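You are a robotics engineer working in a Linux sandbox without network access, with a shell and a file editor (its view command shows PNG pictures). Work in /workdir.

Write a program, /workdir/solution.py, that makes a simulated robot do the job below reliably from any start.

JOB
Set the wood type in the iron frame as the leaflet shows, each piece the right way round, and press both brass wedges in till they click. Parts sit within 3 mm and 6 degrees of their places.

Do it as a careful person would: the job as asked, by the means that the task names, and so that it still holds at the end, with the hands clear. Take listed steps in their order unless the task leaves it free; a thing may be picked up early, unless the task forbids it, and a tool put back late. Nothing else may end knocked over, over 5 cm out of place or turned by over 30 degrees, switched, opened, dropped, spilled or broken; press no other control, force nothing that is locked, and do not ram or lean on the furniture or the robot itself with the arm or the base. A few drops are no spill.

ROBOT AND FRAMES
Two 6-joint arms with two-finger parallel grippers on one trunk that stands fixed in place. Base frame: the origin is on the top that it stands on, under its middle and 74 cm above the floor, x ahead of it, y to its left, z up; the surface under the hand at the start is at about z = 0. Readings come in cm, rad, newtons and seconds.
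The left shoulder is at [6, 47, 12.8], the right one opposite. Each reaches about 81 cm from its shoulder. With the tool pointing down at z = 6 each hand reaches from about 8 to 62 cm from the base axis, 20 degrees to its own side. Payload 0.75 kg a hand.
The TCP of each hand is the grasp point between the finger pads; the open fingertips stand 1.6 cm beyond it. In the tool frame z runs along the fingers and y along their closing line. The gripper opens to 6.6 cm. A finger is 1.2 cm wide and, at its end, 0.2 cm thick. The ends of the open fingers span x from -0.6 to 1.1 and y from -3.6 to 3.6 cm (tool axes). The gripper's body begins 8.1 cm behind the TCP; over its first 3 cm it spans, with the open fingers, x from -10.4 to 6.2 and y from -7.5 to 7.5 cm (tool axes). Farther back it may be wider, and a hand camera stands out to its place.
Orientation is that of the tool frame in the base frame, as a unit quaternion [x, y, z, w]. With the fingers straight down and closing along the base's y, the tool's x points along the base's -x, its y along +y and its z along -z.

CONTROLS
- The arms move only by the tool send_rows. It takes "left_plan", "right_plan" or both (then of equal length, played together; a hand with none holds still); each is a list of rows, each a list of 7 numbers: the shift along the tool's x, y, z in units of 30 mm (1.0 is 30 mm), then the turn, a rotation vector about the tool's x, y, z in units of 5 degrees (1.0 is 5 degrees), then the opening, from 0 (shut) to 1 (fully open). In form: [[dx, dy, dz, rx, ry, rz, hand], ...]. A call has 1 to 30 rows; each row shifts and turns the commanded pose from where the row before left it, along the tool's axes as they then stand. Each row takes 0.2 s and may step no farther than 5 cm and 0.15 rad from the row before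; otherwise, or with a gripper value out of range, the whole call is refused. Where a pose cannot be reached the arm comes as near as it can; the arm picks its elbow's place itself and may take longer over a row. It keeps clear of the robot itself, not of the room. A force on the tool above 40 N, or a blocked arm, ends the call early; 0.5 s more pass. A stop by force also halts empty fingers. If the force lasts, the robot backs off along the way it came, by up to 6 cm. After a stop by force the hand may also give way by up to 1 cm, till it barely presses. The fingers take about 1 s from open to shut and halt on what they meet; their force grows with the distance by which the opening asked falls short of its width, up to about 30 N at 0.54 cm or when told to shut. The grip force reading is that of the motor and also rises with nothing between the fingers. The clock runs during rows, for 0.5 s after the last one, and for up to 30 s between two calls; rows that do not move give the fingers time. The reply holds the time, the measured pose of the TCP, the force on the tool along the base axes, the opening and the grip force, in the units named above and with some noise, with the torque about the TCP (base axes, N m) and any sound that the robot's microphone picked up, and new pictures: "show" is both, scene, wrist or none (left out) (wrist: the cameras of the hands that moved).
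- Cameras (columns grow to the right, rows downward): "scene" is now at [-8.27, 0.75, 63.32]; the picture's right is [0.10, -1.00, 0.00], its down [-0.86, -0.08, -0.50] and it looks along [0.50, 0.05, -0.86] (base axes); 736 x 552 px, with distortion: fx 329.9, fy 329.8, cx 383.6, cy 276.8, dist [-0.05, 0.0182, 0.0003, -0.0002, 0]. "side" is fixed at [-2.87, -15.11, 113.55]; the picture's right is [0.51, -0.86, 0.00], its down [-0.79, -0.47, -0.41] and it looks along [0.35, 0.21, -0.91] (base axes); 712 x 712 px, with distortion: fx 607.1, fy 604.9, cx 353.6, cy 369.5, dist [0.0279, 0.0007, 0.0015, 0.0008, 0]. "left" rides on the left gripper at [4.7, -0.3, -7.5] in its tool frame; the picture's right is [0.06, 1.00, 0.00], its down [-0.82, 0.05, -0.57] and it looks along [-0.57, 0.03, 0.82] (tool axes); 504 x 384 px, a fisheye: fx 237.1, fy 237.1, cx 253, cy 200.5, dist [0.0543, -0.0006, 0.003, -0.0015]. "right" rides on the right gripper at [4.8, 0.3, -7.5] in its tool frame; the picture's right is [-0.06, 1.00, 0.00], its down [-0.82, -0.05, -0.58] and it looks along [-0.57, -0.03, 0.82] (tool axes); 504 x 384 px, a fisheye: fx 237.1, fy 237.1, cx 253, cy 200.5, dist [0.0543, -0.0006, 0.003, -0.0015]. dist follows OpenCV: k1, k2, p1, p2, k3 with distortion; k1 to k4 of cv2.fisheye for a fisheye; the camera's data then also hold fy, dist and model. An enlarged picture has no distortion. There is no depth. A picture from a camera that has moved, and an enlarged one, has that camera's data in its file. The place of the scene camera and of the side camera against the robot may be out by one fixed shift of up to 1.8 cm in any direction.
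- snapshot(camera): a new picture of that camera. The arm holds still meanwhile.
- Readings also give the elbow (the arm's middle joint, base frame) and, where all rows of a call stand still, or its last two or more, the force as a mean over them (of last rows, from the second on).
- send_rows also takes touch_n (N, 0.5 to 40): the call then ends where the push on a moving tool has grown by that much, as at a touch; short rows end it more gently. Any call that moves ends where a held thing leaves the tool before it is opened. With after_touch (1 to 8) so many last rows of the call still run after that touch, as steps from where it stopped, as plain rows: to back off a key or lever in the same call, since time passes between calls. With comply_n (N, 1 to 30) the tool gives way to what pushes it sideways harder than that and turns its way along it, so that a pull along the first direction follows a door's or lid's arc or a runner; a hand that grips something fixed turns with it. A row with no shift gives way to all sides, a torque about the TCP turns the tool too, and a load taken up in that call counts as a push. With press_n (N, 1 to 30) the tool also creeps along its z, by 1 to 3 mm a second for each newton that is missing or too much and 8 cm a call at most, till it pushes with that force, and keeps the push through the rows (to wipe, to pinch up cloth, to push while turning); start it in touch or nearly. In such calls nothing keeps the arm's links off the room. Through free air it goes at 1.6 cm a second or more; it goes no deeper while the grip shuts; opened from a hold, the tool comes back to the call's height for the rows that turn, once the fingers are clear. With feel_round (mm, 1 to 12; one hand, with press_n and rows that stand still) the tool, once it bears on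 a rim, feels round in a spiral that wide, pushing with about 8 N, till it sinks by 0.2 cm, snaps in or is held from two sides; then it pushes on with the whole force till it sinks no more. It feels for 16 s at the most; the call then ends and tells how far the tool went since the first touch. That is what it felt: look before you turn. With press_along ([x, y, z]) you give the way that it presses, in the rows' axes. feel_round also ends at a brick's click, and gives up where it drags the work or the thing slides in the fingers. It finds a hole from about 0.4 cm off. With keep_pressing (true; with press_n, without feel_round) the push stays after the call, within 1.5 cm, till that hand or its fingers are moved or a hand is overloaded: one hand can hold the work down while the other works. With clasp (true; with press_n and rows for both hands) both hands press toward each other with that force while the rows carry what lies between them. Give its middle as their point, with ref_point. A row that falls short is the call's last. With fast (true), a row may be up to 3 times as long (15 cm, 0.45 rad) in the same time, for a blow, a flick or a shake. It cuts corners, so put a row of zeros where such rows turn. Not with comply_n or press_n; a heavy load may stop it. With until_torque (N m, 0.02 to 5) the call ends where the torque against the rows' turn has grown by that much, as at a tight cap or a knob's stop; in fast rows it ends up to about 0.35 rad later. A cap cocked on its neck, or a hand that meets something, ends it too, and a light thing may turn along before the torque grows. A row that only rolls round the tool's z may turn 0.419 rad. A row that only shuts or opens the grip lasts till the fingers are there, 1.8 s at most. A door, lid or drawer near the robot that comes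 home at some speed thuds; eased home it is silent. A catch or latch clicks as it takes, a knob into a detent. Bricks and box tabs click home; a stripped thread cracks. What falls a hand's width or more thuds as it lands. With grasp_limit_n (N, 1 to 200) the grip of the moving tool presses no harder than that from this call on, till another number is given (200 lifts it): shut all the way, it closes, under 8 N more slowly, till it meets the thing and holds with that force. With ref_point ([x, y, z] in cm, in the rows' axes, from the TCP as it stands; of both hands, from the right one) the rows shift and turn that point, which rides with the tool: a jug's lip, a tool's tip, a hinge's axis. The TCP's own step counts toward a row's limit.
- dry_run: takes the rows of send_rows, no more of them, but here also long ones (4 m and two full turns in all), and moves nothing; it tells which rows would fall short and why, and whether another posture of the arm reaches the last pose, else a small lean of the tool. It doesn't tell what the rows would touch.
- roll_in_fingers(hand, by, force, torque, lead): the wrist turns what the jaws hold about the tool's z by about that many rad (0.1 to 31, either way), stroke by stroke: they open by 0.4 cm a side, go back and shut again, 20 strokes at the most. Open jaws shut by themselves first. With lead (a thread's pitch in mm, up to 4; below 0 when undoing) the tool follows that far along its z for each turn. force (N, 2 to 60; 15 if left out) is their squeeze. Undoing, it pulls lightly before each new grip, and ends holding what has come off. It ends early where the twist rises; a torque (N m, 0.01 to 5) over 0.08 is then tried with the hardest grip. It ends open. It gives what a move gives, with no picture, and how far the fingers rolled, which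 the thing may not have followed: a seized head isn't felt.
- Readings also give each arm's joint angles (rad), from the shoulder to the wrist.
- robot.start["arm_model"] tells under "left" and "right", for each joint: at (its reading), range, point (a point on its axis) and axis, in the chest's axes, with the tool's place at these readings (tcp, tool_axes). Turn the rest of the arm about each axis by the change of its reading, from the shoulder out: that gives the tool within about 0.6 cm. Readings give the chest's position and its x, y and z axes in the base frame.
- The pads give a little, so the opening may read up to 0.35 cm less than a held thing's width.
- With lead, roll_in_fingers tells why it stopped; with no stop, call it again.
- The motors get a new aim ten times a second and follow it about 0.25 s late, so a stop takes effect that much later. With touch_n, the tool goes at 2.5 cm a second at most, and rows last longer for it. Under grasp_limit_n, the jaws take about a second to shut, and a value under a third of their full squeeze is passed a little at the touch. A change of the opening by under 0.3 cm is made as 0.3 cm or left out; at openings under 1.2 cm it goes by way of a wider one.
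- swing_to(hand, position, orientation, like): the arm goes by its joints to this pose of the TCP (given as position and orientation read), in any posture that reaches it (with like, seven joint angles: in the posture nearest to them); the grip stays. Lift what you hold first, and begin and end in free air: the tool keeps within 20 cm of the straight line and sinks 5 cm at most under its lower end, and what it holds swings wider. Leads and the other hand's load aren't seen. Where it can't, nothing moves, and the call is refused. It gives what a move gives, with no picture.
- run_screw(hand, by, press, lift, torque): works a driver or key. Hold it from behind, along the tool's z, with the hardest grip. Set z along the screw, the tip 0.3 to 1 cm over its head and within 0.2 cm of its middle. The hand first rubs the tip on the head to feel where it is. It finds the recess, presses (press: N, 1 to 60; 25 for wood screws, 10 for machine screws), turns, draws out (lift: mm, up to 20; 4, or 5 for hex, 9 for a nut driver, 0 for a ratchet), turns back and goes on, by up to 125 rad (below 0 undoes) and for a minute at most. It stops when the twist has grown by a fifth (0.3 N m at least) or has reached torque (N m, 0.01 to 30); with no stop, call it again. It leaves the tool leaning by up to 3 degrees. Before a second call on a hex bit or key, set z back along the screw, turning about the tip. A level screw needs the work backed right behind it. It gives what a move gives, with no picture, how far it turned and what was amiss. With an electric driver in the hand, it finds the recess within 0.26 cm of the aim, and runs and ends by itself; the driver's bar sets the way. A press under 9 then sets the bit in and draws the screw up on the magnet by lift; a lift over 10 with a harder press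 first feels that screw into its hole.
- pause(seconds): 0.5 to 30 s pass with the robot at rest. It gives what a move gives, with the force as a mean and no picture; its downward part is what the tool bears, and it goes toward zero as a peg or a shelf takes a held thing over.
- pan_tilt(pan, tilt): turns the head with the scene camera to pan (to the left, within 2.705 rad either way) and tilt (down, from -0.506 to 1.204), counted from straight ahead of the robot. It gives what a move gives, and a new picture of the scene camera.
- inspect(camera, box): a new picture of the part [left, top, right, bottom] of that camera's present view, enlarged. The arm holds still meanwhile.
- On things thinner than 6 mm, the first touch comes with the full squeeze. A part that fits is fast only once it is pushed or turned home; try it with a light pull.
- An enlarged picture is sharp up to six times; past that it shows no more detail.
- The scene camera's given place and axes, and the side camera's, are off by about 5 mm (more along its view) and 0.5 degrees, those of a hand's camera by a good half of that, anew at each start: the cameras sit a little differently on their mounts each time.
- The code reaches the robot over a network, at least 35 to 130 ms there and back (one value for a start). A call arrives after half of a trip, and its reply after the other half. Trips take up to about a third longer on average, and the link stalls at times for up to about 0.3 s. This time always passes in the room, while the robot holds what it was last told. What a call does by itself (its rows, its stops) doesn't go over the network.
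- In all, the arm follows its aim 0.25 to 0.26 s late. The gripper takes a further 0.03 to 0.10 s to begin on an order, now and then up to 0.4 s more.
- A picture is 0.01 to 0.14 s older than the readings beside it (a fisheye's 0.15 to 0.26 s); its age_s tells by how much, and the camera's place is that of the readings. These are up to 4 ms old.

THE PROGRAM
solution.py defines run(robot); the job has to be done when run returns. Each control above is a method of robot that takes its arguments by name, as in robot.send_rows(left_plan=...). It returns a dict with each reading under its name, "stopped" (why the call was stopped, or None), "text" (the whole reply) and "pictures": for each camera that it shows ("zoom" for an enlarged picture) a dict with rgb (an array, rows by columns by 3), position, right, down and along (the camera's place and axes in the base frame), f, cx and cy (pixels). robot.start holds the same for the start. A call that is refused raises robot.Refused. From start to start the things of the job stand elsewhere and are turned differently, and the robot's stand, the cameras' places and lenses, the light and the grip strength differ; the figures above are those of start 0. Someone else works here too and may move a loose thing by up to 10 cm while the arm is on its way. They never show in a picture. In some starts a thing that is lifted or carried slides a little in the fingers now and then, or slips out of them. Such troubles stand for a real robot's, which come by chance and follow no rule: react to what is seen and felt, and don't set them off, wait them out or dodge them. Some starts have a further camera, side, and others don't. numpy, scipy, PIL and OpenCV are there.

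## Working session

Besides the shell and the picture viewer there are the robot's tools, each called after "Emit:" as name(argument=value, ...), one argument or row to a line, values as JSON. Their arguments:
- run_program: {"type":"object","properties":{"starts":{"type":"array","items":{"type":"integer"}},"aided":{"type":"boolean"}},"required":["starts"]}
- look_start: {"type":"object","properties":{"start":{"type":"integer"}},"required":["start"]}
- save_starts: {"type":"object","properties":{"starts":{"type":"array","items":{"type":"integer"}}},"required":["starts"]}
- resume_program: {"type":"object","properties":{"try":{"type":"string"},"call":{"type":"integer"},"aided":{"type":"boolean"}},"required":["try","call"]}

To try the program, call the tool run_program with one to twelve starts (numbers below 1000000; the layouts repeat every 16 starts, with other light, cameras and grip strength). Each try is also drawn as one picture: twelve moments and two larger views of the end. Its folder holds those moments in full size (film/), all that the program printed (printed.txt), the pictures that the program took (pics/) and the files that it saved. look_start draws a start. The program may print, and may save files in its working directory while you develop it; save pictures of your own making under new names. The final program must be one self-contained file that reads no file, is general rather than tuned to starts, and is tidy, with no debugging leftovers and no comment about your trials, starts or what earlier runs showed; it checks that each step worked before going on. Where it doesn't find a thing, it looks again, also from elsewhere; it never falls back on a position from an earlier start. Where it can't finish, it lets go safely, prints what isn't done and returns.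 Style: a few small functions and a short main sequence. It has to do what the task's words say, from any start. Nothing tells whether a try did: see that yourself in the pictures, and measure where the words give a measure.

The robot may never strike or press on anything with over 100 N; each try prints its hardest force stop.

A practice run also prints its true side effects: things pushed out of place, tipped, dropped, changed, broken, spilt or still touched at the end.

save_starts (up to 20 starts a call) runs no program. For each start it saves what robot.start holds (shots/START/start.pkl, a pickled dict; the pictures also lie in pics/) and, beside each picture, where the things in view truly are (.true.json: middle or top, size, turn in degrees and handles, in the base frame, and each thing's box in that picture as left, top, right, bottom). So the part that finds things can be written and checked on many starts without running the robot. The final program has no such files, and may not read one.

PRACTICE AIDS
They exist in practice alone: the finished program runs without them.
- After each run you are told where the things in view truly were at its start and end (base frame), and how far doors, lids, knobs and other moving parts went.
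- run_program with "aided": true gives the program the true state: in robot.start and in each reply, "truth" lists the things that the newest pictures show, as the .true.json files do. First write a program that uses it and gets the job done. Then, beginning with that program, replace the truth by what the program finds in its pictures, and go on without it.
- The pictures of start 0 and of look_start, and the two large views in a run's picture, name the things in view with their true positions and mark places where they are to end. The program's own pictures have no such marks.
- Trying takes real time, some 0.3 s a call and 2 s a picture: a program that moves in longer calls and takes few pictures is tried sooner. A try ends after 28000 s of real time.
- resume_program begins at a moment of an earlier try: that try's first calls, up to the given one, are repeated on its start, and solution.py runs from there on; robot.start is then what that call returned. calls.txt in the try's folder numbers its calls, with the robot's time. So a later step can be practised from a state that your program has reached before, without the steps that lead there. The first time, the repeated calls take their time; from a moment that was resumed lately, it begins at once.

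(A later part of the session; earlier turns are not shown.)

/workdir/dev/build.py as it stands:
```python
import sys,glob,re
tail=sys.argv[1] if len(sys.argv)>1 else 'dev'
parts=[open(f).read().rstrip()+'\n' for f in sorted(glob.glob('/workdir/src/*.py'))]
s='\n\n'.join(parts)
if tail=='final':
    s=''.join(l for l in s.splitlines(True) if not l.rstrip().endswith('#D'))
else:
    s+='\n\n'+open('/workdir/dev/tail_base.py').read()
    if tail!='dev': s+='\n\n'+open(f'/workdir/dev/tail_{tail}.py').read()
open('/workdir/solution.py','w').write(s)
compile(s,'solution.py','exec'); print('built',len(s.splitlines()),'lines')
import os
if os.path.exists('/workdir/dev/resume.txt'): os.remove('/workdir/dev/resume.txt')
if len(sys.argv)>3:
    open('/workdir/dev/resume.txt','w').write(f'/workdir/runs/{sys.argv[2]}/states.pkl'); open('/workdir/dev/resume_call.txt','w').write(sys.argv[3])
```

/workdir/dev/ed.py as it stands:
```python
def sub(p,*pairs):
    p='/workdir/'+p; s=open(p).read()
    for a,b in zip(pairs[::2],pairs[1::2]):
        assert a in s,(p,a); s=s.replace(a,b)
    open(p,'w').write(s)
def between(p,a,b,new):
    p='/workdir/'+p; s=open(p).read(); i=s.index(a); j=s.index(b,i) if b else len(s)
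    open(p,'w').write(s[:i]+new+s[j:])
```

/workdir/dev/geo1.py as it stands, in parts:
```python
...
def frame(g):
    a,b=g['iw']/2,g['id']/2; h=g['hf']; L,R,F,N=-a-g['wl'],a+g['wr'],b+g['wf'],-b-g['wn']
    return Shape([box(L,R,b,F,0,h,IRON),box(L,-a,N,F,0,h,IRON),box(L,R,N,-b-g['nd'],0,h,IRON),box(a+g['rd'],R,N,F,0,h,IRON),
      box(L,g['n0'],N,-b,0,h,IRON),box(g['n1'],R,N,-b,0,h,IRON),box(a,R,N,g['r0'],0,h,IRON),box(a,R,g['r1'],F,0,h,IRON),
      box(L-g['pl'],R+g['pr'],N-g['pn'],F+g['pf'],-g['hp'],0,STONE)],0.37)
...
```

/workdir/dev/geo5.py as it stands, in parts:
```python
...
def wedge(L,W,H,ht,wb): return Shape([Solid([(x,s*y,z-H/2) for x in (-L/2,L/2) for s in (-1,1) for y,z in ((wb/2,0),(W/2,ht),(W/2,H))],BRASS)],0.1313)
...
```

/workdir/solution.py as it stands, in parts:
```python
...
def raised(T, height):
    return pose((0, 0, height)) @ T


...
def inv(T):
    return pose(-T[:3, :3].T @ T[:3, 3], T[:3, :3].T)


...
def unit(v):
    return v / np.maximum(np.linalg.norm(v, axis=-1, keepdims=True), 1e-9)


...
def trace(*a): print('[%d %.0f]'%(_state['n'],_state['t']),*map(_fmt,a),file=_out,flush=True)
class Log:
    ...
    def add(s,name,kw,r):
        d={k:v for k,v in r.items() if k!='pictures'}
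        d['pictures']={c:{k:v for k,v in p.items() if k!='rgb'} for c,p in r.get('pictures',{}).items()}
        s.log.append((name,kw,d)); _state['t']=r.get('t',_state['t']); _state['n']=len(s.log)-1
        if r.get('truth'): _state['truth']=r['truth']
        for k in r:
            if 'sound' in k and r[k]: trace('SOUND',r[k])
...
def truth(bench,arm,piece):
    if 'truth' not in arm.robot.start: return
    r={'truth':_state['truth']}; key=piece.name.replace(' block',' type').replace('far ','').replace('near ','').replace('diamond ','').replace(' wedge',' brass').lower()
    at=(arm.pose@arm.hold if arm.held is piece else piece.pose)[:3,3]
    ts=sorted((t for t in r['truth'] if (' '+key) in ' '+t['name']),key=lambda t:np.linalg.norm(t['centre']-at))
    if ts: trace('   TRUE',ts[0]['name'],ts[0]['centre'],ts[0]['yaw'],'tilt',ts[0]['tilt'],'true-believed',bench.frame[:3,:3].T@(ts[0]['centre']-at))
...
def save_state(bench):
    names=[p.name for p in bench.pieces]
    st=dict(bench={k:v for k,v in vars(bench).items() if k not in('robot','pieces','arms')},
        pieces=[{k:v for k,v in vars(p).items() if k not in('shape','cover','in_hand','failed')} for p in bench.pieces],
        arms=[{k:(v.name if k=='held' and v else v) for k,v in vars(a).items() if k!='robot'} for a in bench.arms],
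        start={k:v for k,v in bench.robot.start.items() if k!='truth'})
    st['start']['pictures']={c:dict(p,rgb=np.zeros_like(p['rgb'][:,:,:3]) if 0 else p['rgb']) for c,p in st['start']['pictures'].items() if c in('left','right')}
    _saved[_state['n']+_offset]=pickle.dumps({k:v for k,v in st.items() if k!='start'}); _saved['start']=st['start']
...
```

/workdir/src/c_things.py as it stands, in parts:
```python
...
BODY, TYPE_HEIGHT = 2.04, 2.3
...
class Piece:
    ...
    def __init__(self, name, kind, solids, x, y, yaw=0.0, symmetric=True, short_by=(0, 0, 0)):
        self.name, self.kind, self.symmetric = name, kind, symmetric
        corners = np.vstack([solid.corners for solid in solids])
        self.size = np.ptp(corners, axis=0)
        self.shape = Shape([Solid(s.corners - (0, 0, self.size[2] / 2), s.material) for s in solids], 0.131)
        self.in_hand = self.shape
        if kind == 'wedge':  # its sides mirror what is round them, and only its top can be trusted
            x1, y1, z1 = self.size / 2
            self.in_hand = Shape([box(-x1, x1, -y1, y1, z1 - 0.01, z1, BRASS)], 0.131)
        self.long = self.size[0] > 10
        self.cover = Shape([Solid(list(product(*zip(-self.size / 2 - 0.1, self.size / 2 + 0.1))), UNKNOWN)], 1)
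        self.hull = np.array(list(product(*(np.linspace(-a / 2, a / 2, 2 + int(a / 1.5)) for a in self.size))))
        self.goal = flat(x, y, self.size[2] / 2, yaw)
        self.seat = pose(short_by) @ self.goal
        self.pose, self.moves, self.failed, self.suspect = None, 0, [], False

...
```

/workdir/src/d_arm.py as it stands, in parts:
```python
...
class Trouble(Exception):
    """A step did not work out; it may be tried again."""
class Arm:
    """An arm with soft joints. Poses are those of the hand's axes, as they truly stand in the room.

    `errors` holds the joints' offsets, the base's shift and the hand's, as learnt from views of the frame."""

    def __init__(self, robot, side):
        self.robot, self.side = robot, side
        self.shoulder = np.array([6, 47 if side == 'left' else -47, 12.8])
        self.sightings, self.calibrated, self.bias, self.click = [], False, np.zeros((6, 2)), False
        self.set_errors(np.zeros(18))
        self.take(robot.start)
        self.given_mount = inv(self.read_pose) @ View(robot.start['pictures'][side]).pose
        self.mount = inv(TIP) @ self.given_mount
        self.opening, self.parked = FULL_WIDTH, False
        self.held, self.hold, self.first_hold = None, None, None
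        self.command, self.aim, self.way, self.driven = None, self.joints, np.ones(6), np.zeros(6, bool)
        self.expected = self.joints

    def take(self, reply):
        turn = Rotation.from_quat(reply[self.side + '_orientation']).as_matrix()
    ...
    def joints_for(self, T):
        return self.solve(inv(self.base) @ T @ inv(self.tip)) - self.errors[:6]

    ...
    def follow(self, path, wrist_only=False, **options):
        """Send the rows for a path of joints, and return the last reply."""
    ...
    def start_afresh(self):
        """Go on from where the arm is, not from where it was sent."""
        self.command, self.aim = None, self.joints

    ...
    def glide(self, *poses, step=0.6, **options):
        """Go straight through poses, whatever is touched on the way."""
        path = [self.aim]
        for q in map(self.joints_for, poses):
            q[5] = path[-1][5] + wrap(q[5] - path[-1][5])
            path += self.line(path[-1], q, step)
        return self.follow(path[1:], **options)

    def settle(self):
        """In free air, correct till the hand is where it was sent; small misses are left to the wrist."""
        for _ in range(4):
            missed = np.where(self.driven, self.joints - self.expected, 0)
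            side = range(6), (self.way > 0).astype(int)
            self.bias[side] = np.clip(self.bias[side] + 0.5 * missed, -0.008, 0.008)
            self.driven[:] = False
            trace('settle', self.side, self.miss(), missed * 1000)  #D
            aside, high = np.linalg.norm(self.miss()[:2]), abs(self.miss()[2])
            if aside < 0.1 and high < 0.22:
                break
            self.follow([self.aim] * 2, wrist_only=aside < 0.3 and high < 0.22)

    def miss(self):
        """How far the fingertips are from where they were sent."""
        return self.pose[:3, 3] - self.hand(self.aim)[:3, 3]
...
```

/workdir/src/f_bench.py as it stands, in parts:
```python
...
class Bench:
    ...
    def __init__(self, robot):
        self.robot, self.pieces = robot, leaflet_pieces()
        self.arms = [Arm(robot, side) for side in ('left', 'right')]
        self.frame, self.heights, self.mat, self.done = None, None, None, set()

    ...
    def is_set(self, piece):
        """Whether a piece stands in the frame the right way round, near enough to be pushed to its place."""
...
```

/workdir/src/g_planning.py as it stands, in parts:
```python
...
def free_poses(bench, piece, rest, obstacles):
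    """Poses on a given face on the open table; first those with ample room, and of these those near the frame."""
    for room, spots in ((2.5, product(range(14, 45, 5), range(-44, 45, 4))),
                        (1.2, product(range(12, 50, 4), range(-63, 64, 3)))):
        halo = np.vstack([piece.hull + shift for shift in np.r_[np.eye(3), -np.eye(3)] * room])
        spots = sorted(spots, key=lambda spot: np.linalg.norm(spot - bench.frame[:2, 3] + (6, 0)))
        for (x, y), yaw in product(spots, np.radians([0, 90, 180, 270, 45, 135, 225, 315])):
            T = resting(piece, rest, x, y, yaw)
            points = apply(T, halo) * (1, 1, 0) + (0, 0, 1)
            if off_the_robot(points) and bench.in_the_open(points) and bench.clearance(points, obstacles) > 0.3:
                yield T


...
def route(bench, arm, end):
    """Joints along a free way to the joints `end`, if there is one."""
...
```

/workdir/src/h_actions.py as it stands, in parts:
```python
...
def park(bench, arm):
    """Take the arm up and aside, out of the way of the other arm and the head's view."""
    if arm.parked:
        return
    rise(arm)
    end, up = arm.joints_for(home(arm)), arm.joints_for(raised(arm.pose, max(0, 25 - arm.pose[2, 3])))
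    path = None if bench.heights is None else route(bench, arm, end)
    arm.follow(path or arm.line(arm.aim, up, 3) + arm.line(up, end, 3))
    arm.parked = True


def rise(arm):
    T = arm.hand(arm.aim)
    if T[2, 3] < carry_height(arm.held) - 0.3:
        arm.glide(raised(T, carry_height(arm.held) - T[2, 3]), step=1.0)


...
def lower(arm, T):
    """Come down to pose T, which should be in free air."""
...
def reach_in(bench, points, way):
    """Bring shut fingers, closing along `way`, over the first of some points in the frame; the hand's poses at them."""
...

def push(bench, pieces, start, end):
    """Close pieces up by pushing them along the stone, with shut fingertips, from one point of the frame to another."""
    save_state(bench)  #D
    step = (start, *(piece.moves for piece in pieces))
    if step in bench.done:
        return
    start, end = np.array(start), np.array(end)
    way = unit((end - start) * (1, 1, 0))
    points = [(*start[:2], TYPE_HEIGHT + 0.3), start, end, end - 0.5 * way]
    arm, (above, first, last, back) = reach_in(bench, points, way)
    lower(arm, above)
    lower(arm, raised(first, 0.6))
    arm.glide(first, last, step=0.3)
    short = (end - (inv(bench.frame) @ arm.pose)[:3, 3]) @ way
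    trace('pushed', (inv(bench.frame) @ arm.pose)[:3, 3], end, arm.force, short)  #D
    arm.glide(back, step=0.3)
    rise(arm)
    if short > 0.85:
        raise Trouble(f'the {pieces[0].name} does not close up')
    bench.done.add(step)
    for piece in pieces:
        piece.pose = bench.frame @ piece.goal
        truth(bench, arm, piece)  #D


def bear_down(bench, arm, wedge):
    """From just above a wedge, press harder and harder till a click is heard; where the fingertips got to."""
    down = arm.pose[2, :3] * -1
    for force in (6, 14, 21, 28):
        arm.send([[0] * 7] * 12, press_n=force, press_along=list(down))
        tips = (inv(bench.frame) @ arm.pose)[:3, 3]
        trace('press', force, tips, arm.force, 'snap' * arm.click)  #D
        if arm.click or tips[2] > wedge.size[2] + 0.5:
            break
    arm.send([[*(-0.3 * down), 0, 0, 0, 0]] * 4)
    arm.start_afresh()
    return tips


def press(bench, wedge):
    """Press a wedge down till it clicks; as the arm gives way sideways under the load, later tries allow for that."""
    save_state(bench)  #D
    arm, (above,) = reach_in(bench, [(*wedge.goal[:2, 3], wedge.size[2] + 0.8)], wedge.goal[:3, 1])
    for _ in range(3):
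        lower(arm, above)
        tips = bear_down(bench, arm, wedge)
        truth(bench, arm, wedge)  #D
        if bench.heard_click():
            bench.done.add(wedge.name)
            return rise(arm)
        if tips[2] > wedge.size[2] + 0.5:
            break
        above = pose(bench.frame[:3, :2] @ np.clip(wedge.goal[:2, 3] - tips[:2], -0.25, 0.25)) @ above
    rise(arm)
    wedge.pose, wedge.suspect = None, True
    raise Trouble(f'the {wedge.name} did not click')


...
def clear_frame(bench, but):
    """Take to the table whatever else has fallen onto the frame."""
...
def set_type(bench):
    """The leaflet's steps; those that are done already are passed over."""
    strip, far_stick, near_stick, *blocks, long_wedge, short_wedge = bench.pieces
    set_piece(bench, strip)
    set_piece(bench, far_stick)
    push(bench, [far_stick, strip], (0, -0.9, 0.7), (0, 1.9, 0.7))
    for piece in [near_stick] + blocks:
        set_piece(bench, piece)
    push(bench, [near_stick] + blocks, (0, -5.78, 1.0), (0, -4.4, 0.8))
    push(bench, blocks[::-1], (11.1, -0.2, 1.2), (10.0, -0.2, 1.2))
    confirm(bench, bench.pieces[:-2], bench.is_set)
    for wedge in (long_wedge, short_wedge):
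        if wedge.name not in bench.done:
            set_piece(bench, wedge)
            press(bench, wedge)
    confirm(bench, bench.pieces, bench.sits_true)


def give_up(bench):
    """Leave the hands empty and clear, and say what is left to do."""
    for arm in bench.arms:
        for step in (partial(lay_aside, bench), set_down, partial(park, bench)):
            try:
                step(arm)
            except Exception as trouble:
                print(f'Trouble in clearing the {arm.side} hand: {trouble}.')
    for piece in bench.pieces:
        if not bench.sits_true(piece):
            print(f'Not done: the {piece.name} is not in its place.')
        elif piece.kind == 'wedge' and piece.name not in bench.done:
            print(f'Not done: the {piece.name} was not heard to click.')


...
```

```bash
cd /workdir/dev && cat > e1.py <<'E'
from ed import *
between('src/h_actions.py','def push(bench, pieces, start, end):','def bear_down(', '''def push(bench, pieces, start, end, later):
    """Close pieces up with shut fingertips, from one point of the frame to another, if no `later` piece is there yet."""
    save_state(bench)  #D
    clear_frame(bench, but=None)
    if any(piece.clicked or bench.is_set(piece) for piece in later):
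        return
    start, end = np.array(start), np.array(end)
    way = unit((end - start) * (1, 1, 0))
    points = [(*start[:2], TYPE_HEIGHT + 0.3), start, end, end - 0.5 * way]
    arm, (above, first, last, back) = reach_in(bench, points, way)
    for deeper in (0, 0.3, 0.6):
        lower(arm, above)
        lower(arm, raised(first, 0.6))
        arm.glide(raised(first, -deeper), raised(last, -deeper), step=0.3)
        tips = (inv(bench.frame) @ arm.pose)[:3, 3]
        trace('pushed', tips, end, arm.force, (end - tips) @ way)  #D
        arm.glide(back, step=0.3)
        rise(arm)
        rode_over = tips[2] > pieces[0].size[2] - 0.2
        if not rode_over:
            break
    if rode_over or (end - tips) @ way > 0.85:
        raise Trouble(f'the {pieces[0].name} does not close up')
    for piece in pieces:
        piece.pose = bench.frame @ piece.goal
        truth(bench, arm, piece)  #D


''')
sub('src/h_actions.py',
 "            bench.done.add(wedge.name)\n","            wedge.clicked = True\n",
 "(0, -0.9, 0.7), (0, 1.9, 0.7))","(0, -0.9, 0.7), (0, 1.9, 0.7), later=blocks)",
 "(0, -5.78, 1.0), (0, -4.4, 0.8))","(0, -5.78, 0.9), (0, -4.4, 0.7), later=[long_wedge])",
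 "(11.1, -0.2, 1.2), (10.0, -0.2, 1.2))","(11.1, -0.2, 1.2), (10.0, -0.2, 1.2), later=[short_wedge])",
 "        if wedge.name not in bench.done:\n","        if not wedge.clicked:\n",
 "piece.kind == 'wedge' and piece.name not in bench.done:","piece.kind == 'wedge' and not piece.clicked:",
 """    rise(arm)
    path = route(bench, arm, arm.joints_for(T))
""","""    rise(arm)
    if arm.adrift:
        arm.bias[:], arm.adrift = 0, False
        arm.start_afresh()
    path = route(bench, arm, arm.joints_for(T))
""")
sub('src/f_bench.py',"self.frame, self.heights, self.mat, self.done = None, None, None, set()","self.frame, self.heights, self.mat = None, None, None")
sub('src/c_things.py',"self.pose, self.moves, self.failed, self.suspect = None, 0, [], False","self.pose, self.moves, self.failed, self.suspect, self.clicked = None, 0, [], False, False")
sub('src/d_arm.py',
 """    `errors` holds the joints' offsets, the base's shift and the hand's, as learnt from views of the frame.\"\"\"""",
 """    `errors` holds the joints' offsets, the base's shift and the hand's, as learnt from views of the frame.
    The arm is `adrift` once it has kept missing its aim, so that its command and `bias` can't be trusted.\"\"\"""",
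 "        self.expected = self.joints\n\n    def take","        self.expected, self.adrift = self.joints, False\n\n    def take",
 """            if aside < 0.1 and high < 0.22:
                break
            self.follow([self.aim] * 2, wrist_only=aside < 0.3 and high < 0.22)
""","""            if aside < 0.1 and high < 0.22:
                return
            self.follow([self.aim] * 2, wrist_only=aside < 0.3 and high < 0.22)
        self.adrift |= np.abs(missed).max() > 0.015
        trace('adrift', self.adrift)  #D
""")
sub('src/g_planning.py',
 "        spots = sorted(spots, key=lambda spot: np.linalg.norm(spot - bench.frame[:2, 3] + (6, 0)))\n",
 "        spots = sorted(spots, key=lambda spot: (np.hypot(*spot) < 17, np.hypot(*(spot - bench.frame[:2, 3] + (6, 0)))))\n")
E
python e1.py && grep -n "done" ../src/*.py ../dev/tail_p*.py | grep -v "Not done" ; cd /workdir && python dev/build.py final && awk 'length>120' solution.py; python dev/build.py
```

```text
../src/e_finding.py:184:        """`match` for a piece at any turn, done once more near the best find."""
../src/h_actions.py:580:    """The leaflet's steps; those that are done already are passed over."""
built 1957 lines
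    """Close pieces up with shut fingertips, from one point of the frame to another, if no `later` piece is there yet."""
built 2062 lines
```

```bash
cd /workdir/dev && python - <<'E'
from ed import *
sub('src/h_actions.py','''"""Close pieces up with shut fingertips, from one point of the frame to another, if no `later` piece is there yet."""''','''"""Close pieces up with shut fingertips, from one point of the frame to another, unless a `later` piece is in."""''')
E
cd /workdir && python dev/build.py final && awk 'length>120' solution.py; python dev/build.py
```

```text
built 1957 lines
built 2062 lines
```

Emit:
run_program(
  starts=[212,213,214,215,216,217,218,219,220,221,222,223],
  aided=true,
)

```text
start 212: the program ran to its end; ended at 1279 s after 583 calls; force stops 0; side effects: none; picture: runs/036_start212/film.png
truly, at the start (base frame, cm): star type block middle [20.7, 37.8, 1.2], turned 144.0 degrees; letter s type block middle [45.2, 23.6, 1.2], turned -132.0 degrees; letter k type block middle [26.6, 23.6, 1.2], turned -10.0 degrees; letter n type block middle [10.7, 21.5, 1.2], turned 168.0 degrees; letter a type block middle [39.3, 43.0, 1.2], turned -23.0 degrees; letter h type block middle [36.1, 23.8, 1.2], turned -9.0 degrees; letter t type block middle [12.3, 12.9, 1.2], turned -129.0 degrees; heart type block middle [30.4, 33.1, 1.2], turned -19.0 degrees; diamond border strip middle [24.2, -21.2, 1.2], turned 4.0 degrees; spacing stick middle [30.8, -25.9, 0.7], turned 2.0 degrees; spacing stick middle [14.7, -1.7, 0.7], turned 96.0 degrees; long brass wedge middle [27.8, -42.2, 0.9], turned -55.0 degrees; short brass wedge middle [37.6, -33.5, 0.9], turned 64.0 degrees; type layout card middle [60.4, 24.5,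 10.7], turned -81.0 degrees; leaflet middle [57.4, -19.4, 13.3], turned -89.0 degrees
truly, at the end (base frame, cm): star type block middle [30.2, 9.5, 3.2], turned -90.0 degrees; letter s type block middle [30.2, 7.1, 3.2], turned -90.0 degrees; letter k type block middle [30.1, 4.5, 3.2], turned -90.0 degrees; letter n type block middle [30.1, 1.8, 3.2], turned -90.0 degrees; letter a type block middle [30.1, -1.1, 3.2], turned -90.0 degrees; letter h type block middle [30.1, -3.9, 3.2], turned -90.0 degrees; letter t type block middle [30.1, -6.4, 3.2], turned -90.0 degrees; heart type block middle [30.1, -8.7, 3.2], turned -90.0 degrees; diamond border strip middle [35.0, 0.0, 3.2], turned -90.0 degrees; spacing stick middle [33.3, 0.0, 2.7], turned -90.0 degrees; spacing stick middle [27.0, 0.0, 2.7], turned 90.0 degrees; long brass wedge middle [25.0, 0.0, 3.1], turned 89.0 degrees; short brass wedge middle [30.1, -10.9, 3.1], turned -90.0 degrees
Looking again, because the diamond strip is not where it was.
Looking again, because the near stick is not where it was.
The type is set, and both wedges have clicked.

start 213: the program ran to its end; ended at 1246 s after 610 calls; force stops 0; side effects: none; picture: runs/036_start213/film.png
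truly, at the start (base frame, cm): star type block middle [30.4, 51.4, 1.2], turned 11.0 degrees; letter s type block middle [42.5, 21.4, 1.2], turned 95.0 degrees; letter k type block middle [11.1, -4.9, 1.2], turned 170.0 degrees; letter n type block middle [46.9, 47.4, 1.2], turned 147.0 degrees; letter a type block middle [35.9, 46.1, 1.2], turned -174.0 degrees; letter h type block middle [24.7, 28.0, 1.2], turned 139.0 degrees; letter t type block middle [29.9, 35.7, 1.2], turned 12.0 degrees; heart type block middle [11.5, 12.6, 1.2], turned 73.0 degrees; diamond border strip middle [32.2, -18.4, 1.2], turned 174.0 degrees; spacing stick middle [21.5, -24.0, 0.7], turned 174.0 degrees; spacing stick middle [26.9, -36.1, 0.7], turned 2.0 degrees; long brass wedge middle [10.2, -30.6, 0.9], turned 83.0 degrees; short brass wedge middle [42.0, -49.1, 0.9], turned 38.0 degrees; leaflet middle [58.7, -19.4, 13.3], turned -85.0 degrees; type layout card middle [58.1, 22.6, 10.7], turned -84.0 degrees
truly, at the end (base frame, cm): star type block middle [30.2, 9.5, 3.2], turned -90.0 degrees; letter s type block middle [30.1, 7.1, 3.2], turned 90.0 degrees; letter k type block middle [30.1, 4.5, 3.2], turned -90.0 degrees; letter n type block middle [30.1, 1.8, 3.2], turned 90.0 degrees; letter a type block middle [30.1, -1.1, 3.2], turned -90.0 degrees; letter h type block middle [30.1, -3.9, 3.2], turned 90.0 degrees; letter t type block middle [30.1, -6.4, 3.2], turned -90.0 degrees; heart type block middle [30.0, -8.7, 3.2], turned -90.0 degrees; diamond border strip middle [35.0, 0.0, 3.2], turned 90.0 degrees; spacing stick middle [26.9, 0.0, 2.7], turned 90.0 degrees; spacing stick middle [33.3, 0.0, 2.7], turned -90.0 degrees; long brass wedge middle [24.9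, 0.0, 3.1], turned 90.0 degrees; short brass wedge middle [30.1, -10.9, 3.1], turned -90.0 degrees
Looking again, because the diamond strip is not where it was.
Looking again, because the right arm was stopped: stopped in row 7 (right hand): the held thing left the tool; the commanded pose is now the measured one.
The type is set, and both wedges have clicked.

start 214: the program ran to its end; ended at 1177 s after 521 calls; force stops 0; side effects: none; picture: runs/036_start214/film.png
truly, at the start (base frame, cm): star type block middle [22.8, 20.4, 1.2], turned 3.0 degrees; letter s type block middle [38.4, 39.7, 1.2], turned -99.0 degrees; letter k type block middle [31.9, 49.5, 1.2], turned -15.0 degrees; letter n type block middle [27.1, 35.9, 1.2], turned 74.0 degrees; letter a type block middle [47.8, 21.7, 1.2], turned 113.0 degrees; letter h type block middle [10.5, 3.6, 1.2], turned -81.0 degrees; letter t type block middle [29.4, 24.4, 1.2], turned -47.0 degrees; heart type block middle [43.2, 8.6, 1.2], turned 148.0 degrees; diamond border strip middle [27.4, -21.7, 1.2], turned 5.0 degrees; spacing stick middle [32.3, -27.0, 0.7], turned -5.0 degrees; spacing stick middle [34.0, -51.0, 0.7], turned -11.0 degrees; long brass wedge middle [23.1, -34.0, 0.9], turned 112.0 degrees; short brass wedge middle [34.6, -40.4, 0.9], turned -153.0 degrees; type layout card middle [62.2, 19.2, 10.7], turned -86.0 degrees; leaflet middle [58.6, -25.7, 13.3], turned -83.0 degrees
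truly, at the end (base frame, cm): star type block middle [30.2, 9.5, 3.2], turned -90.0 degrees; letter s type block middle [30.2, 7.1, 3.2], turned -90.0 degrees; letter k type block middle [30.1, 4.5, 3.2], turned -90.0 degrees; letter n type block middle [30.1, 1.8, 3.2], turned 90.0 degrees; letter a type block middle [30.1, -1.1, 3.2], turned -90.0 degrees; letter h type block middle [30.1, -3.9, 3.2], turned -90.0 degrees; letter t type block middle [30.1, -6.4, 3.2], turned -90.0 degrees; heart type block middle [30.1, -8.7, 3.2], turned -90.0 degrees; diamond border strip middle [35.0, 0.0, 3.2], turned -90.0 degrees; spacing stick middle [33.3, 0.0, 2.7], turned -90.0 degrees; spacing stick middle [27.0, 0.0, 2.7], turned 90.0 degrees; long brass wedge middle [24.9, 0.0, 3.1], turned 91.0 degrees; short brass wedge middle [30.1, -10.9, 3.1], turned -91.0 degrees; leaflet middle [58.6, -25.7, 13.3], turned -83.0 degrees
The type is set, and both wedges have clicked.

start 215: the program ran to its end; ended at 1278 s after 561 calls; force stops 0; side effects: none; picture: runs/036_start215/film.png
truly, at the start (base frame, cm): star type block middle [45.9, 22.9, 1.2], turned -166.0 degrees; letter s type block middle [29.6, 51.0, 1.2], turned -19.0 degrees; letter k type block middle [18.9, 33.2, 1.2], turned -153.0 degrees; letter n type block middle [22.1, 24.7, 1.2], turned 104.0 degrees; letter a type block middle [46.4, 50.4, 1.2], turned -133.0 degrees; letter h type block middle [32.6, 32.5, 1.2], turned -113.0 degrees; letter t type block middle [37.8, 38.6, 1.2], turned 27.0 degrees; heart type block middle [39.7, 57.7, 1.2], turned 154.0 degrees; diamond border strip middle [41.9, -21.3, 1.2], turned 119.0 degrees; spacing stick middle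 [14.1, -28.9, 0.7], turned -85.0 degrees; spacing stick middle [36.6, -43.2, 0.7], turned -151.0 degrees; long brass wedge middle [19.7, -12.0, 0.9], turned 48.0 degrees; short brass wedge middle [20.9, -20.6, 0.9], turned -176.0 degrees; type layout card middle [60.0, 23.8, 10.7], turned -82.0 degrees; leaflet middle [61.7, -19.2, 13.3], turned -88.0 degrees
truly, at the end (base frame, cm): star type block middle [35.2, 14.5, 3.2], turned -90.0 degrees; letter s type block middle [35.1, 12.1, 3.2], turned -90.0 degrees; letter k type block middle [35.1, 9.5, 3.2], turned -90.0 degrees; letter n type block middle [35.1, 6.8, 3.2], turned 90.0 degrees; letter a type block middle [35.1, 3.9, 3.2], turned -90.0 degrees; letter h type block middle [35.1, 1.1, 3.2], turned -90.0 degrees; letter t type block middle [35.1, -1.4, 3.2], turned -90.0 degrees; heart type block middle [35.1, -3.7, 3.2], turned -90.0 degrees; diamond border strip middle [40.0, 5.0, 3.2], turned -90.0 degrees; spacing stick middle [32.0, 4.9, 2.7], turned 90.0 degrees; spacing stick middle [38.3, 5.0, 2.7], turned -90.0 degrees; long brass wedge middle [30.0, 5.0, 3.1], turned 90.0 degrees; short brass wedge middle [35.1, -5.9, 3.1], turned -91.0 degrees
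Looking again, because the diamond strip is not where it was.
The type is set, and both wedges have clicked.

start 216: the program ran to its end; ended at 1139 s after 539 calls; force stops 0; side effects: none; picture: runs/036_start216/film.png
truly, at the start (base frame, cm): star type block middle [14.6, -9.7, 1.2], turned -105.0 degrees; letter s type block middle [22.2, 30.8, 1.2], turned -51.0 degrees; letter k type block middle [23.2, 24.3, 1.2], turned -2.0 degrees; letter n type block middle [36.6, 44.0, 1.2], turned 98.0 degrees; letter a type block middle [28.8, 21.1, 1.2], turned -176.0 degrees; letter h type block middle [11.0, 32.9, 1.2], turned 69.0 degrees; letter t type block middle [51.5, 28.4, 1.2], turned 115.0 degrees; heart type block middle [43.5, 13.6, 1.2], turned 31.0 degrees; diamond border strip middle [18.8, -25.1, 1.2], turned -62.0 degrees; spacing stick middle [37.4, -28.1, 0.7], turned -162.0 degrees; spacing stick middle [35.1, -51.3, 0.7], turned -118.0 degrees; long brass wedge middle [22.4, -39.9, 0.9], turned 44.0 degrees; short brass wedge middle [44.6, -42.7, 0.9], turned -78.0 degrees; type layout card middle [64.6, 20.4, 10.7], turned -88.0 degrees; leaflet middle [65.1, -24.9, 13.3], turned -93.0 degrees
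truly, at the end (base frame, cm): star type block middle [35.1, 4.5, 3.2], turned -90.0 degrees; letter s type block middle [35.1, 2.1, 3.2], turned 90.0 degrees; letter k type block middle [35.1, -0.5, 3.2], turned -90.0 degrees; letter n type block middle [35.1, -3.2, 3.2], turned 90.0 degrees; letter a type block middle [35.1, -6.1, 3.2], turned -90.0 degrees; letter h type block middle [35.1, -8.9, 3.2], turned -90.0 degrees; letter t type block middle [35.1, -11.4, 3.2], turned -90.0 degrees; heart type block middle [35.1, -13.7, 3.2], turned -90.0 degrees; diamond border strip middle [39.9, -5.0, 3.2], turned -90.0 degrees; spacing stick middle [38.3, -5.1, 2.7], turned -90.0 degrees; spacing stick middle [32.0, -5.0, 2.7], turned -90.0 degrees; long brass wedge middle [29.9, -5.0, 3.1], turned 90.0 degrees; short brass wedge middle [35.1, -15.9, 3.1], turned -90.0 degrees
The type is set, and both wedges have clicked.

start 217: the program ran to its end; ended at 1319 s after 617 calls; force stops 0; side effects: none; picture: runs/036_start217/film.png
truly, at the start (base frame, cm): star type block middle [46.3, 6.0, 1.2], turned 133.0 degrees; letter s type block middle [23.8, 6.8, 1.2], turned -91.0 degrees; letter k type block middle [47.2, 15.9, 1.2], turned -57.0 degrees; letter n type block middle [16.4, 31.7, 1.2], turned -45.0 degrees; letter a type block middle [33.6, 7.5, 1.2], turned -10.0 degrees; letter h type block middle [17.5, 0.9, 1.2], turned -30.0 degrees; letter t type block middle [21.7, 22.7, 1.2], turned -76.0 degrees; heart type block middle [33.8, 29.0, 1.2], turned 129.0 degrees; diamond border strip middle [39.5, -42.8, 1.2], turned -95.0 degrees; spacing stick middle [30.5, -63.3, 0.7], turned -2.0 degrees; spacing stick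 middle [18.4, -33.5, 0.7], turned -29.0 degrees; long brass wedge middle [46.0, -37.6, 0.9], turned 108.0 degrees; short brass wedge middle [44.8, -54.0, 0.9], turned -54.0 degrees; leaflet middle [61.2, -35.6, 13.3], turned -95.0 degrees; type layout card middle [65.7, 7.7, 10.7], turned -96.0 degrees
truly, at the end (base frame, cm): star type block middle [35.1, -5.5, 3.2], turned -90.0 degrees; letter s type block middle [35.1, -7.9, 3.2], turned -90.0 degrees; letter k type block middle [35.1, -10.5, 3.2], turned -90.0 degrees; letter n type block middle [35.1, -13.2, 3.2], turned 90.0 degrees; letter a type block middle [35.1, -16.1, 3.2], turned -90.0 degrees; letter h type block middle [35.1, -18.9, 3.2], turned -90.0 degrees; letter t type block middle [35.1, -21.4, 3.2], turned -90.0 degrees; heart type block middle [35.1, -23.7, 3.2], turned -90.0 degrees; diamond border strip middle [39.9, -15.0, 3.2], turned -90.0 degrees; spacing stick middle [38.3, -15.0, 2.7], turned 90.0 degrees; spacing stick middle [31.9, -15.0, 2.7], turned -90.0 degrees; long brass wedge middle [29.9, -15.0, 3.1], turned 91.0 degrees; short brass wedge middle [35.1, -25.9, 3.1], turned -90.0 degrees; leaflet middle [61.2, -35.6, 13.3], turned -95.0 degrees
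Looking again, because the diamond strip is not where it was.
The type is set, and both wedges have clicked.

start 218: the program ran to its end; ended at 1108 s after 498 calls; force stops 0; side effects: none; picture: runs/036_start218/film.png
truly, at the start (base frame, cm): star type block middle [40.7, 50.3, 1.2], turned -178.0 degrees; letter s type block middle [25.0, 36.6, 1.2], turned -73.0 degrees; letter k type block middle [46.2, 25.1, 1.2], turned -132.0 degrees; letter n type block middle [30.8, 55.0, 1.2], turned -113.0 degrees; letter a type block middle [12.0, 32.2, 1.2], turned 89.0 degrees; letter h type block middle [14.0, 8.0, 1.2], turned 54.0 degrees; letter t type block middle [27.4, 28.4, 1.2], turned -122.0 degrees; heart type block middle [41.6, 36.5, 1.2], turned 33.0 degrees; diamond border strip middle [27.5, -13.1, 1.2], turned -6.0 degrees; spacing stick middle [38.9, -21.7, 0.7], turned 171.0 degrees; spacing stick middle [26.3, -30.3, 0.7], turned 11.0 degrees; long brass wedge middle [28.2, -38.9, 0.9], turned -132.0 degrees; short brass wedge middle [46.4, -38.0, 0.9], turned 108.0 degrees; leaflet middle [64.0, -14.2, 13.3], turned -93.0 degrees
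truly, at the end (base frame, cm): star type block middle [35.2, 14.5, 3.2], turned -90.0 degrees; letter s type block middle [35.1, 12.1, 3.2], turned -90.0 degrees; letter k type block middle [35.1, 9.5, 3.2], turned -90.0 degrees; letter n type block middle [35.1, 6.8, 3.2], turned 90.0 degrees; letter a type block middle [35.1, 3.9, 3.2], turned -90.0 degrees; letter h type block middle [35.1, 1.1, 3.2], turned 90.0 degrees; letter t type block middle [35.0, -1.4, 3.2], turned -90.0 degrees; heart type block middle [35.0, -3.7, 3.2], turned -90.0 degrees; diamond border strip middle [40.0, 5.0, 3.2], turned -90.0 degrees; spacing stick middle [38.3, 5.0, 2.7], turned 90.0 degrees; spacing stick middle [31.9, 4.9, 2.7], turned -90.0 degrees; long brass wedge middle [30.0, 5.0, 3.1], turned 90.0 degrees; short brass wedge middle [35.1, -5.9, 3.1], turned -90.0 degrees
The type is set, and both wedges have clicked.

start 219: the program ran to its end; ended at 1061 s after 522 calls; force stops 0; side effects: none; picture: runs/036_start219/film.png
truly, at the start (base frame, cm): star type block middle [47.2, 8.6, 1.2], turned 170.0 degrees; letter s type block middle [27.1, 21.9, 1.2], turned 16.0 degrees; letter k type block middle [14.8, -4.6, 1.2], turned 5.0 degrees; letter n type block middle [14.1, 25.0, 1.2], turned -110.0 degrees; letter a type block middle [24.2, 32.8, 1.2], turned -70.0 degrees; letter h type block middle [45.6, 0.4, 1.2], turned -12.0 degrees; letter t type block middle [40.1, 18.7, 1.2], turned 27.0 degrees; heart type block middle [45.5, 23.9, 1.2], turned 88.0 degrees; diamond border strip middle [40.6, -18.8, 1.2], turned 45.0 degrees; spacing stick middle [9.8, -17.8, 0.7], turned 142.0 degrees; spacing stick middle [34.3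, -51.0, 0.7], turned 2.0 degrees; long brass wedge middle [24.2, -39.5, 0.9], turned -94.0 degrees; short brass wedge middle [40.5, -33.7, 0.9], turned 109.0 degrees; type layout card middle [61.4, 20.9, 10.7], turned -85.0 degrees; leaflet middle [60.5, -20.8, 13.3], turned -91.0 degrees
truly, at the end (base frame, cm): star type block middle [30.2, 9.5, 3.2], turned -90.0 degrees; letter s type block middle [30.2, 7.1, 3.2], turned 90.0 degrees; letter k type block middle [30.2, 4.5, 3.2], turned -90.0 degrees; letter n type block middle [30.1, 1.8, 3.2], turned -90.0 degrees; letter a type block middle [30.1, -1.1, 3.2], turned -90.0 degrees; letter h type block middle [30.1, -3.9, 3.2], turned -90.0 degrees; letter t type block middle [30.1, -6.4, 3.2], turned -90.0 degrees; heart type block middle [30.1, -8.7, 3.2], turned -90.0 degrees; diamond border strip middle [35.0, 0.0, 3.2], turned -90.0 degrees; spacing stick middle [27.0, 0.0, 2.7], turned 90.0 degrees; spacing stick middle [33.3, 0.0, 2.7], turned 90.0 degrees; long brass wedge middle [24.9, 0.0, 3.1], turned 91.0 degrees; short brass wedge middle [30.1, -10.9, 3.1], turned -90.0 degrees
The type is set, and both wedges have clicked.

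start 220: the program ran to its end; ended at 1207 s after 562 calls; force stops 0; side effects: none; picture: runs/036_start220/film.png
truly, at the start (base frame, cm): star type block middle [27.9, 49.1, 1.2], turned 172.0 degrees; letter s type block middle [42.8, 14.3, 1.2], turned 163.0 degrees; letter k type block middle [44.1, -1.0, 1.2], turned -146.0 degrees; letter n type block middle [15.2, 27.1, 1.2], turned -4.0 degrees; letter a type block middle [36.1, 19.9, 1.2], turned -88.0 degrees; letter h type block middle [40.4, 37.2, 1.2], turned -163.0 degrees; letter t type block middle [18.1, 10.6, 1.2], turned -86.0 degrees; heart type block middle [24.5, 39.3, 1.2], turned -11.0 degrees; diamond border strip middle [30.6, -36.1, 1.2], turned 171.0 degrees; spacing stick middle [21.8, -24.8, 0.7], turned 0.0 degrees; spacing stick middle [23.7, -29.5, 0.7], turned 179.0 degrees; long brass wedge middle [24.1, -44.9, 0.9], turned 93.0 degrees; short brass wedge middle [30.9, -44.1, 0.9], turned 30.0 degrees; type layout card middle [57.0, 26.0, 10.7], turned -99.0 degrees; leaflet middle [60.4, -20.0, 13.3], turned -87.0 degrees
truly, at the end (base frame, cm): star type block middle [30.2, 9.5, 3.2], turned -90.0 degrees; letter s type block middle [30.1, 7.1, 3.2], turned -90.0 degrees; letter k type block middle [30.1, 4.5, 3.2], turned -90.0 degrees; letter n type block middle [30.1, 1.8, 3.2], turned -90.0 degrees; letter a type block middle [30.1, -1.1, 3.2], turned -90.0 degrees; letter h type block middle [30.1, -3.9, 3.2], turned 90.0 degrees; letter t type block middle [30.1, -6.4, 3.2], turned -90.0 degrees; heart type block middle [30.1, -8.7, 3.2], turned -91.0 degrees; diamond border strip middle [35.0, 0.0, 3.2], turned 90.0 degrees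; spacing stick middle [27.0, 0.0, 2.7], turned 90.0 degrees; spacing stick middle [33.3, 0.0, 2.7], turned 90.0 degrees; long brass wedge middle [24.9, 0.0, 3.1], turned 90.0 degrees; short brass wedge middle [30.1, -10.9, 3.1], turned -90.0 degrees
The type is set, and both wedges have clicked.

start 221: the program ran to its end; ended at 1199 s after 557 calls; force stops 0; side effects: none; picture: runs/036_start221/film.png
truly, at the start (base frame, cm): star type block middle [18.0, 12.2, 1.2], turned 102.0 degrees; letter s type block middle [13.2, 30.3, 1.2], turned 135.0 degrees; letter k type block middle [43.8, -11.0, 1.2], turned -11.0 degrees; letter n type block middle [33.7, 18.9, 1.2], turned -18.0 degrees; letter a type block middle [40.2, 48.0, 1.2], turned 140.0 degrees; letter h type block middle [16.8, -9.2, 1.2], turned 154.0 degrees; letter t type block middle [23.3, 23.3, 1.2], turned 147.0 degrees; heart type block middle [43.4, -1.0, 1.2], turned 10.0 degrees; diamond border strip middle [34.8, -20.5, 1.2], turned 4.0 degrees; spacing stick middle [28.2, -27.4, 0.7], turned -14.0 degrees; spacing stick middle [35.2, -41.8, 0.7], turned -15.0 degrees; long brass wedge middle [10.9, -32.6, 0.9], turned -18.0 degrees; short brass wedge middle [31.4, -34.9, 0.9], turned 106.0 degrees; leaflet middle [58.3, -19.8, 13.3], turned -89.0 degrees; type layout card middle [57.5, 26.1, 10.7], turned -85.0 degrees
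truly, at the end (base frame, cm): star type block middle [30.1, 9.5, 3.2], turned -90.0 degrees; letter s type block middle [30.1, 7.1, 3.2], turned 90.0 degrees; letter k type block middle [30.1, 4.5, 3.2], turned -90.0 degrees; letter n type block middle [30.1, 1.8, 3.2], turned -90.0 degrees; letter a type block middle [30.1, -1.1, 3.2], turned -90.0 degrees; letter h type block middle [30.1, -3.9, 3.2], turned 90.0 degrees; letter t type block middle [30.1, -6.4, 3.2], turned -90.0 degrees; heart type block middle [30.1, -8.7, 3.2], turned -90.0 degrees; diamond border strip middle [35.0, 0.0, 3.2], turned -90.0 degrees; spacing stick middle [27.0, 0.0, 2.7], turned 90.0 degrees; spacing stick middle [33.3, 0.0, 2.7], turned -90.0 degrees; long brass wedge middle [24.9, 0.0, 3.1], turned 91.0 degrees; short brass wedge middle [30.1, -10.9, 3.1], turned -90.0 degrees
Looking again, because the H block is not where it was.
The type is set, and both wedges have clicked.

start 222: the program ran to its end; ended at 1192 s after 554 calls; force stops 0; side effects: none; picture: runs/036_start222/film.png
truly, at the start (base frame, cm): star type block middle [31.7, 10.8, 1.2], turned -139.0 degrees; letter s type block middle [26.5, 19.4, 1.2], turned -134.0 degrees; letter k type block middle [15.6, 0.5, 1.2], turned 17.0 degrees; letter n type block middle [36.5, 21.1, 1.2], turned 164.0 degrees; letter a type block middle [32.6, 35.6, 1.2], turned 47.0 degrees; letter h type block middle [45.5, -0.5, 1.2], turned 149.0 degrees; letter t type block middle [19.7, 28.8, 1.2], turned 151.0 degrees; heart type block middle [15.6, 35.7, 1.2], turned -132.0 degrees; diamond border strip middle [13.3, -26.1, 1.2], turned 3.0 degrees; spacing stick middle [28.5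, -34.0, 0.7], turned 2.0 degrees; spacing stick middle [38.4, -54.8, 0.7], turned 104.0 degrees; long brass wedge middle [19.3, -41.9, 0.9], turned 119.0 degrees; short brass wedge middle [29.7, -52.2, 0.9], turned 15.0 degrees; type layout card middle [60.5, 13.3, 10.7], turned -87.0 degrees; leaflet middle [56.6, -28.7, 13.3], turned -89.0 degrees
truly, at the end (base frame, cm): star type block middle [30.1, -0.5, 3.2], turned -90.0 degrees; letter s type block middle [30.1, -2.9, 3.2], turned -90.0 degrees; letter k type block middle [30.1, -5.5, 3.2], turned -90.0 degrees; letter n type block middle [30.1, -8.2, 3.2], turned -90.0 degrees; letter a type block middle [30.1, -11.1, 3.2], turned -90.0 degrees; letter h type block middle [30.1, -13.9, 3.2], turned 90.0 degrees; letter t type block middle [30.1, -16.4, 3.2], turned -90.0 degrees; heart type block middle [30.1, -18.7, 3.2], turned -90.0 degrees; diamond border strip middle [34.9, -10.0, 3.2], turned -90.0 degrees; spacing stick middle [26.9, -10.0, 2.7], turned 90.0 degrees; spacing stick middle [33.3, -10.0, 2.7], turned 90.0 degrees; long brass wedge middle [24.9, -10.0, 3.1], turned 90.0 degrees; short brass wedge middle [30.1, -20.9, 3.1], turned -90.0 degrees; leaflet middle [56.6, -28.7, 13.3], turned -89.0 degrees
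The type is set, and both wedges have clicked.

start 223: the program ran to its end; ended at 1312 s after 585 calls; force stops 0; side effects: none; picture: runs/036_start223/film.png
truly, at the start (base frame, cm): star type block middle [33.3, 44.3, 1.2], turned -105.0 degrees; letter s type block middle [30.7, 26.1, 1.2], turned 161.0 degrees; letter k type block middle [39.4, 23.9, 1.2], turned 143.0 degrees; letter n type block middle [37.8, 33.5, 1.2], turned 126.0 degrees; letter a type block middle [45.4, 14.6, 1.2], turned -94.0 degrees; letter h type block middle [46.7, -1.5, 1.2], turned -96.0 degrees; letter t type block middle [16.3, 34.4, 1.2], turned 135.0 degrees; heart type block middle [34.3, 14.5, 1.2], turned 122.0 degrees; diamond border strip middle [18.6, -27.9, 1.2], turned -76.0 degrees; spacing stick middle [40.5, -32.8, 0.7], turned -1.0 degrees; spacing stick middle [36.2, -41.5, 0.7], turned -3.0 degrees; long brass wedge middle [30.6, -54.2, 0.9], turned -14.0 degrees; short brass wedge middle [38.0, -47.0, 0.9], turned -56.0 degrees; leaflet middle [65.1, -23.4, 13.3], turned -89.0 degrees; type layout card middle [64.4, 21.7, 10.7], turned -85.0 degrees
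truly, at the end (base frame, cm): star type block middle [35.1, 4.5, 3.2], turned -90.0 degrees; letter s type block middle [35.1, 2.1, 3.2], turned -90.0 degrees; letter k type block middle [35.1, -0.5, 3.2], turned -90.0 degrees; letter n type block middle [35.1, -3.2, 3.2], turned 90.0 degrees; letter a type block middle [35.1, -6.1, 3.2], turned -90.0 degrees; letter h type block middle [35.1, -8.9, 3.2], turned 90.0 degrees; letter t type block middle [35.1, -11.4, 3.2], turned -90.0 degrees; heart type block middle [35.1, -13.7, 3.2], turned -90.0 degrees; diamond border strip middle [39.9, -5.0, 3.2], turned -90.0 degrees; spacing stick middle [31.9, -5.0, 2.7], turned -90.0 degrees; spacing stick middle [38.3, -5.0, 2.7], turned 90.0 degrees; long brass wedge middle [29.9, -5.0, 3.1], turned 91.0 degrees; short brass wedge middle [35.1, -15.9, 3.1], turned -91.0 degrees
Looking again, because the right arm was stopped: stopped in row 7 (right hand): the held thing left the tool; the commanded pose is now the measured one.
The type is set, and both wedges have clicked.
```

```bash
cd /workdir; for r in runs/036*; do echo $r $(grep -c "adrift True" $r/trace.txt) $(grep -c "adrift False" $r/trace.txt) $(grep pushed $r/trace.txt | sed -e 's/ \+/ /g' -e 's/\[ /[/g' | awk '{print $6 "/" $NF}' | tr '\n' ' ') "| press:" $(grep -c " press " $r/trace.txt); done; grep -h -e "press " runs/036*/trace.txt | grep snap | sed -e 's/ \+/ /g' | cut -c1-100
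```

```text
runs/036_start212 1 5 0.85]/0.20 0.9/0.13 0.92]/0.19 1.4/0.02 | press: 9
runs/036_start213 0 7 0.82]/0.25 0.52]/0.38 0.65]/0.46 1.05]/0.22 | press: 13
runs/036_start214 0 6 0.79]/0.28 0.86]/0.18 1.14]/0.14 | press: 5
runs/036_start215 0 7 0.9/0.25 0.72]/0.50 1.14]/0.13 | press: 5
runs/036_start216 0 7 0.74]/0.33 0.68]/0.58 1.05]/0.26 | press: 5
runs/036_start217 4 9 0.67]/0.32 0.82]/0.28 1.2/0.20 | press: 5
runs/036_start218 0 5 0.71]/0.24 0.91]/0.52 1.54]/-0.06 | press: 5
runs/036_start219 0 10 0.86]/0.23 1./0.23 1.15]/0.14 | press: 5
runs/036_start220 1 8 0.79]/0.19 0.84]/0.45 1.12]/0.17 | press: 8
runs/036_start221 1 6 1.01]/0.10 1.02]/0.39 1.32]/0.08 | press: 4
runs/036_start222 0 9 0.99]/0.09 0.81]/0.48 1.36]/0.12 | press: 5
runs/036_start223 0 6 0.78]/0.30 1.02]/0.16 0.85]/0.54 1.26]/0.15 | press: 5
[516 1126] press 21 [ 0.04 -5.31 2.3 ] [-3.7 6.2 22.7] snap
[576 1265] press 14 [10.93 -0.17 2.16] [-4.3 -5. 17.2] snap
[539 1087] press 21 [-0.02 -5.27 2.29] [-3.7 -7.2 22.1] snap
[603 1231] press 14 [10.8 -0.09 2.23] [-3.8 -5.8 16.8] snap
[476 1062] press 21 [-0.16 -5.27 2.28] [-3. -7.2 22.3] snap
[514 1162] press 14 [10.73 -0.05 2.23] [ 0. -1.3 16.6] snap
[506 1141] press 21 [ 0.12 -5.35 2.27] [-3.8 5.7 24.3] snap
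[554 1263] press 14 [10.73 -0.28 2.18] [-2.1 -3. 17.7] snap
[491 1032] press 21 [-0.07 -5.25 2.26] [-4. -5.9 21.5] snap
[532 1125] press 14 [10.8 -0.2 2.23] [-1.3 -1.3 17.4] snap
[565 1207] press 21 [ 0.01 -5.35 2.28] [-4.8 -5. 23.6] snap
[610 1307] press 14 [10.8 -0.12 2.23] [-1. -1.1 14.7] snap
[446 982] press 21 [ 0.02 -5.45 2.23] [-3.3 6.3 22.7] snap
[491 1093] press 14 [10.73 -0.16 2.25] [-0.7 -1.6 16.6] snap
[468 942] press 21 [-0.21 -5.12 2.31] [-1.3 -2.8 23.2] snap
[515 1046] press 14 [10.66 -0.22 2.27] [-1. -1.4 18.3] snap
[481 1006] press 21 [-0.03 -5.27 2.19] [-3.1 -7.2 24.5] snap
[555 1192] press 6 [10.76 -0.08 2.19] [-1.2 -0.8 9.7] snap
[512 1091] press 21 [-0.65 -5.05 2.35] [-3. -4. 23.2] snap
[550 1185] press 6 [10.84 -0.16 2.25] [-0.8 0. 10.9] snap
[499 1062] press 21 [-0.29 -5.14 2.29] [-3. -5.1 22. ] snap
[547 1179] press 14 [10.65 -0.1 2.23] [-2.1 -1.3 14.9] snap
[533 1195] press 21 [-0.63 -5. 2.32] [-3.4 -2.2 22.8] snap
[578 1298] press 14 [10.76 -0.25 2.23] [-3.3 -1.8 17. ] snap
```

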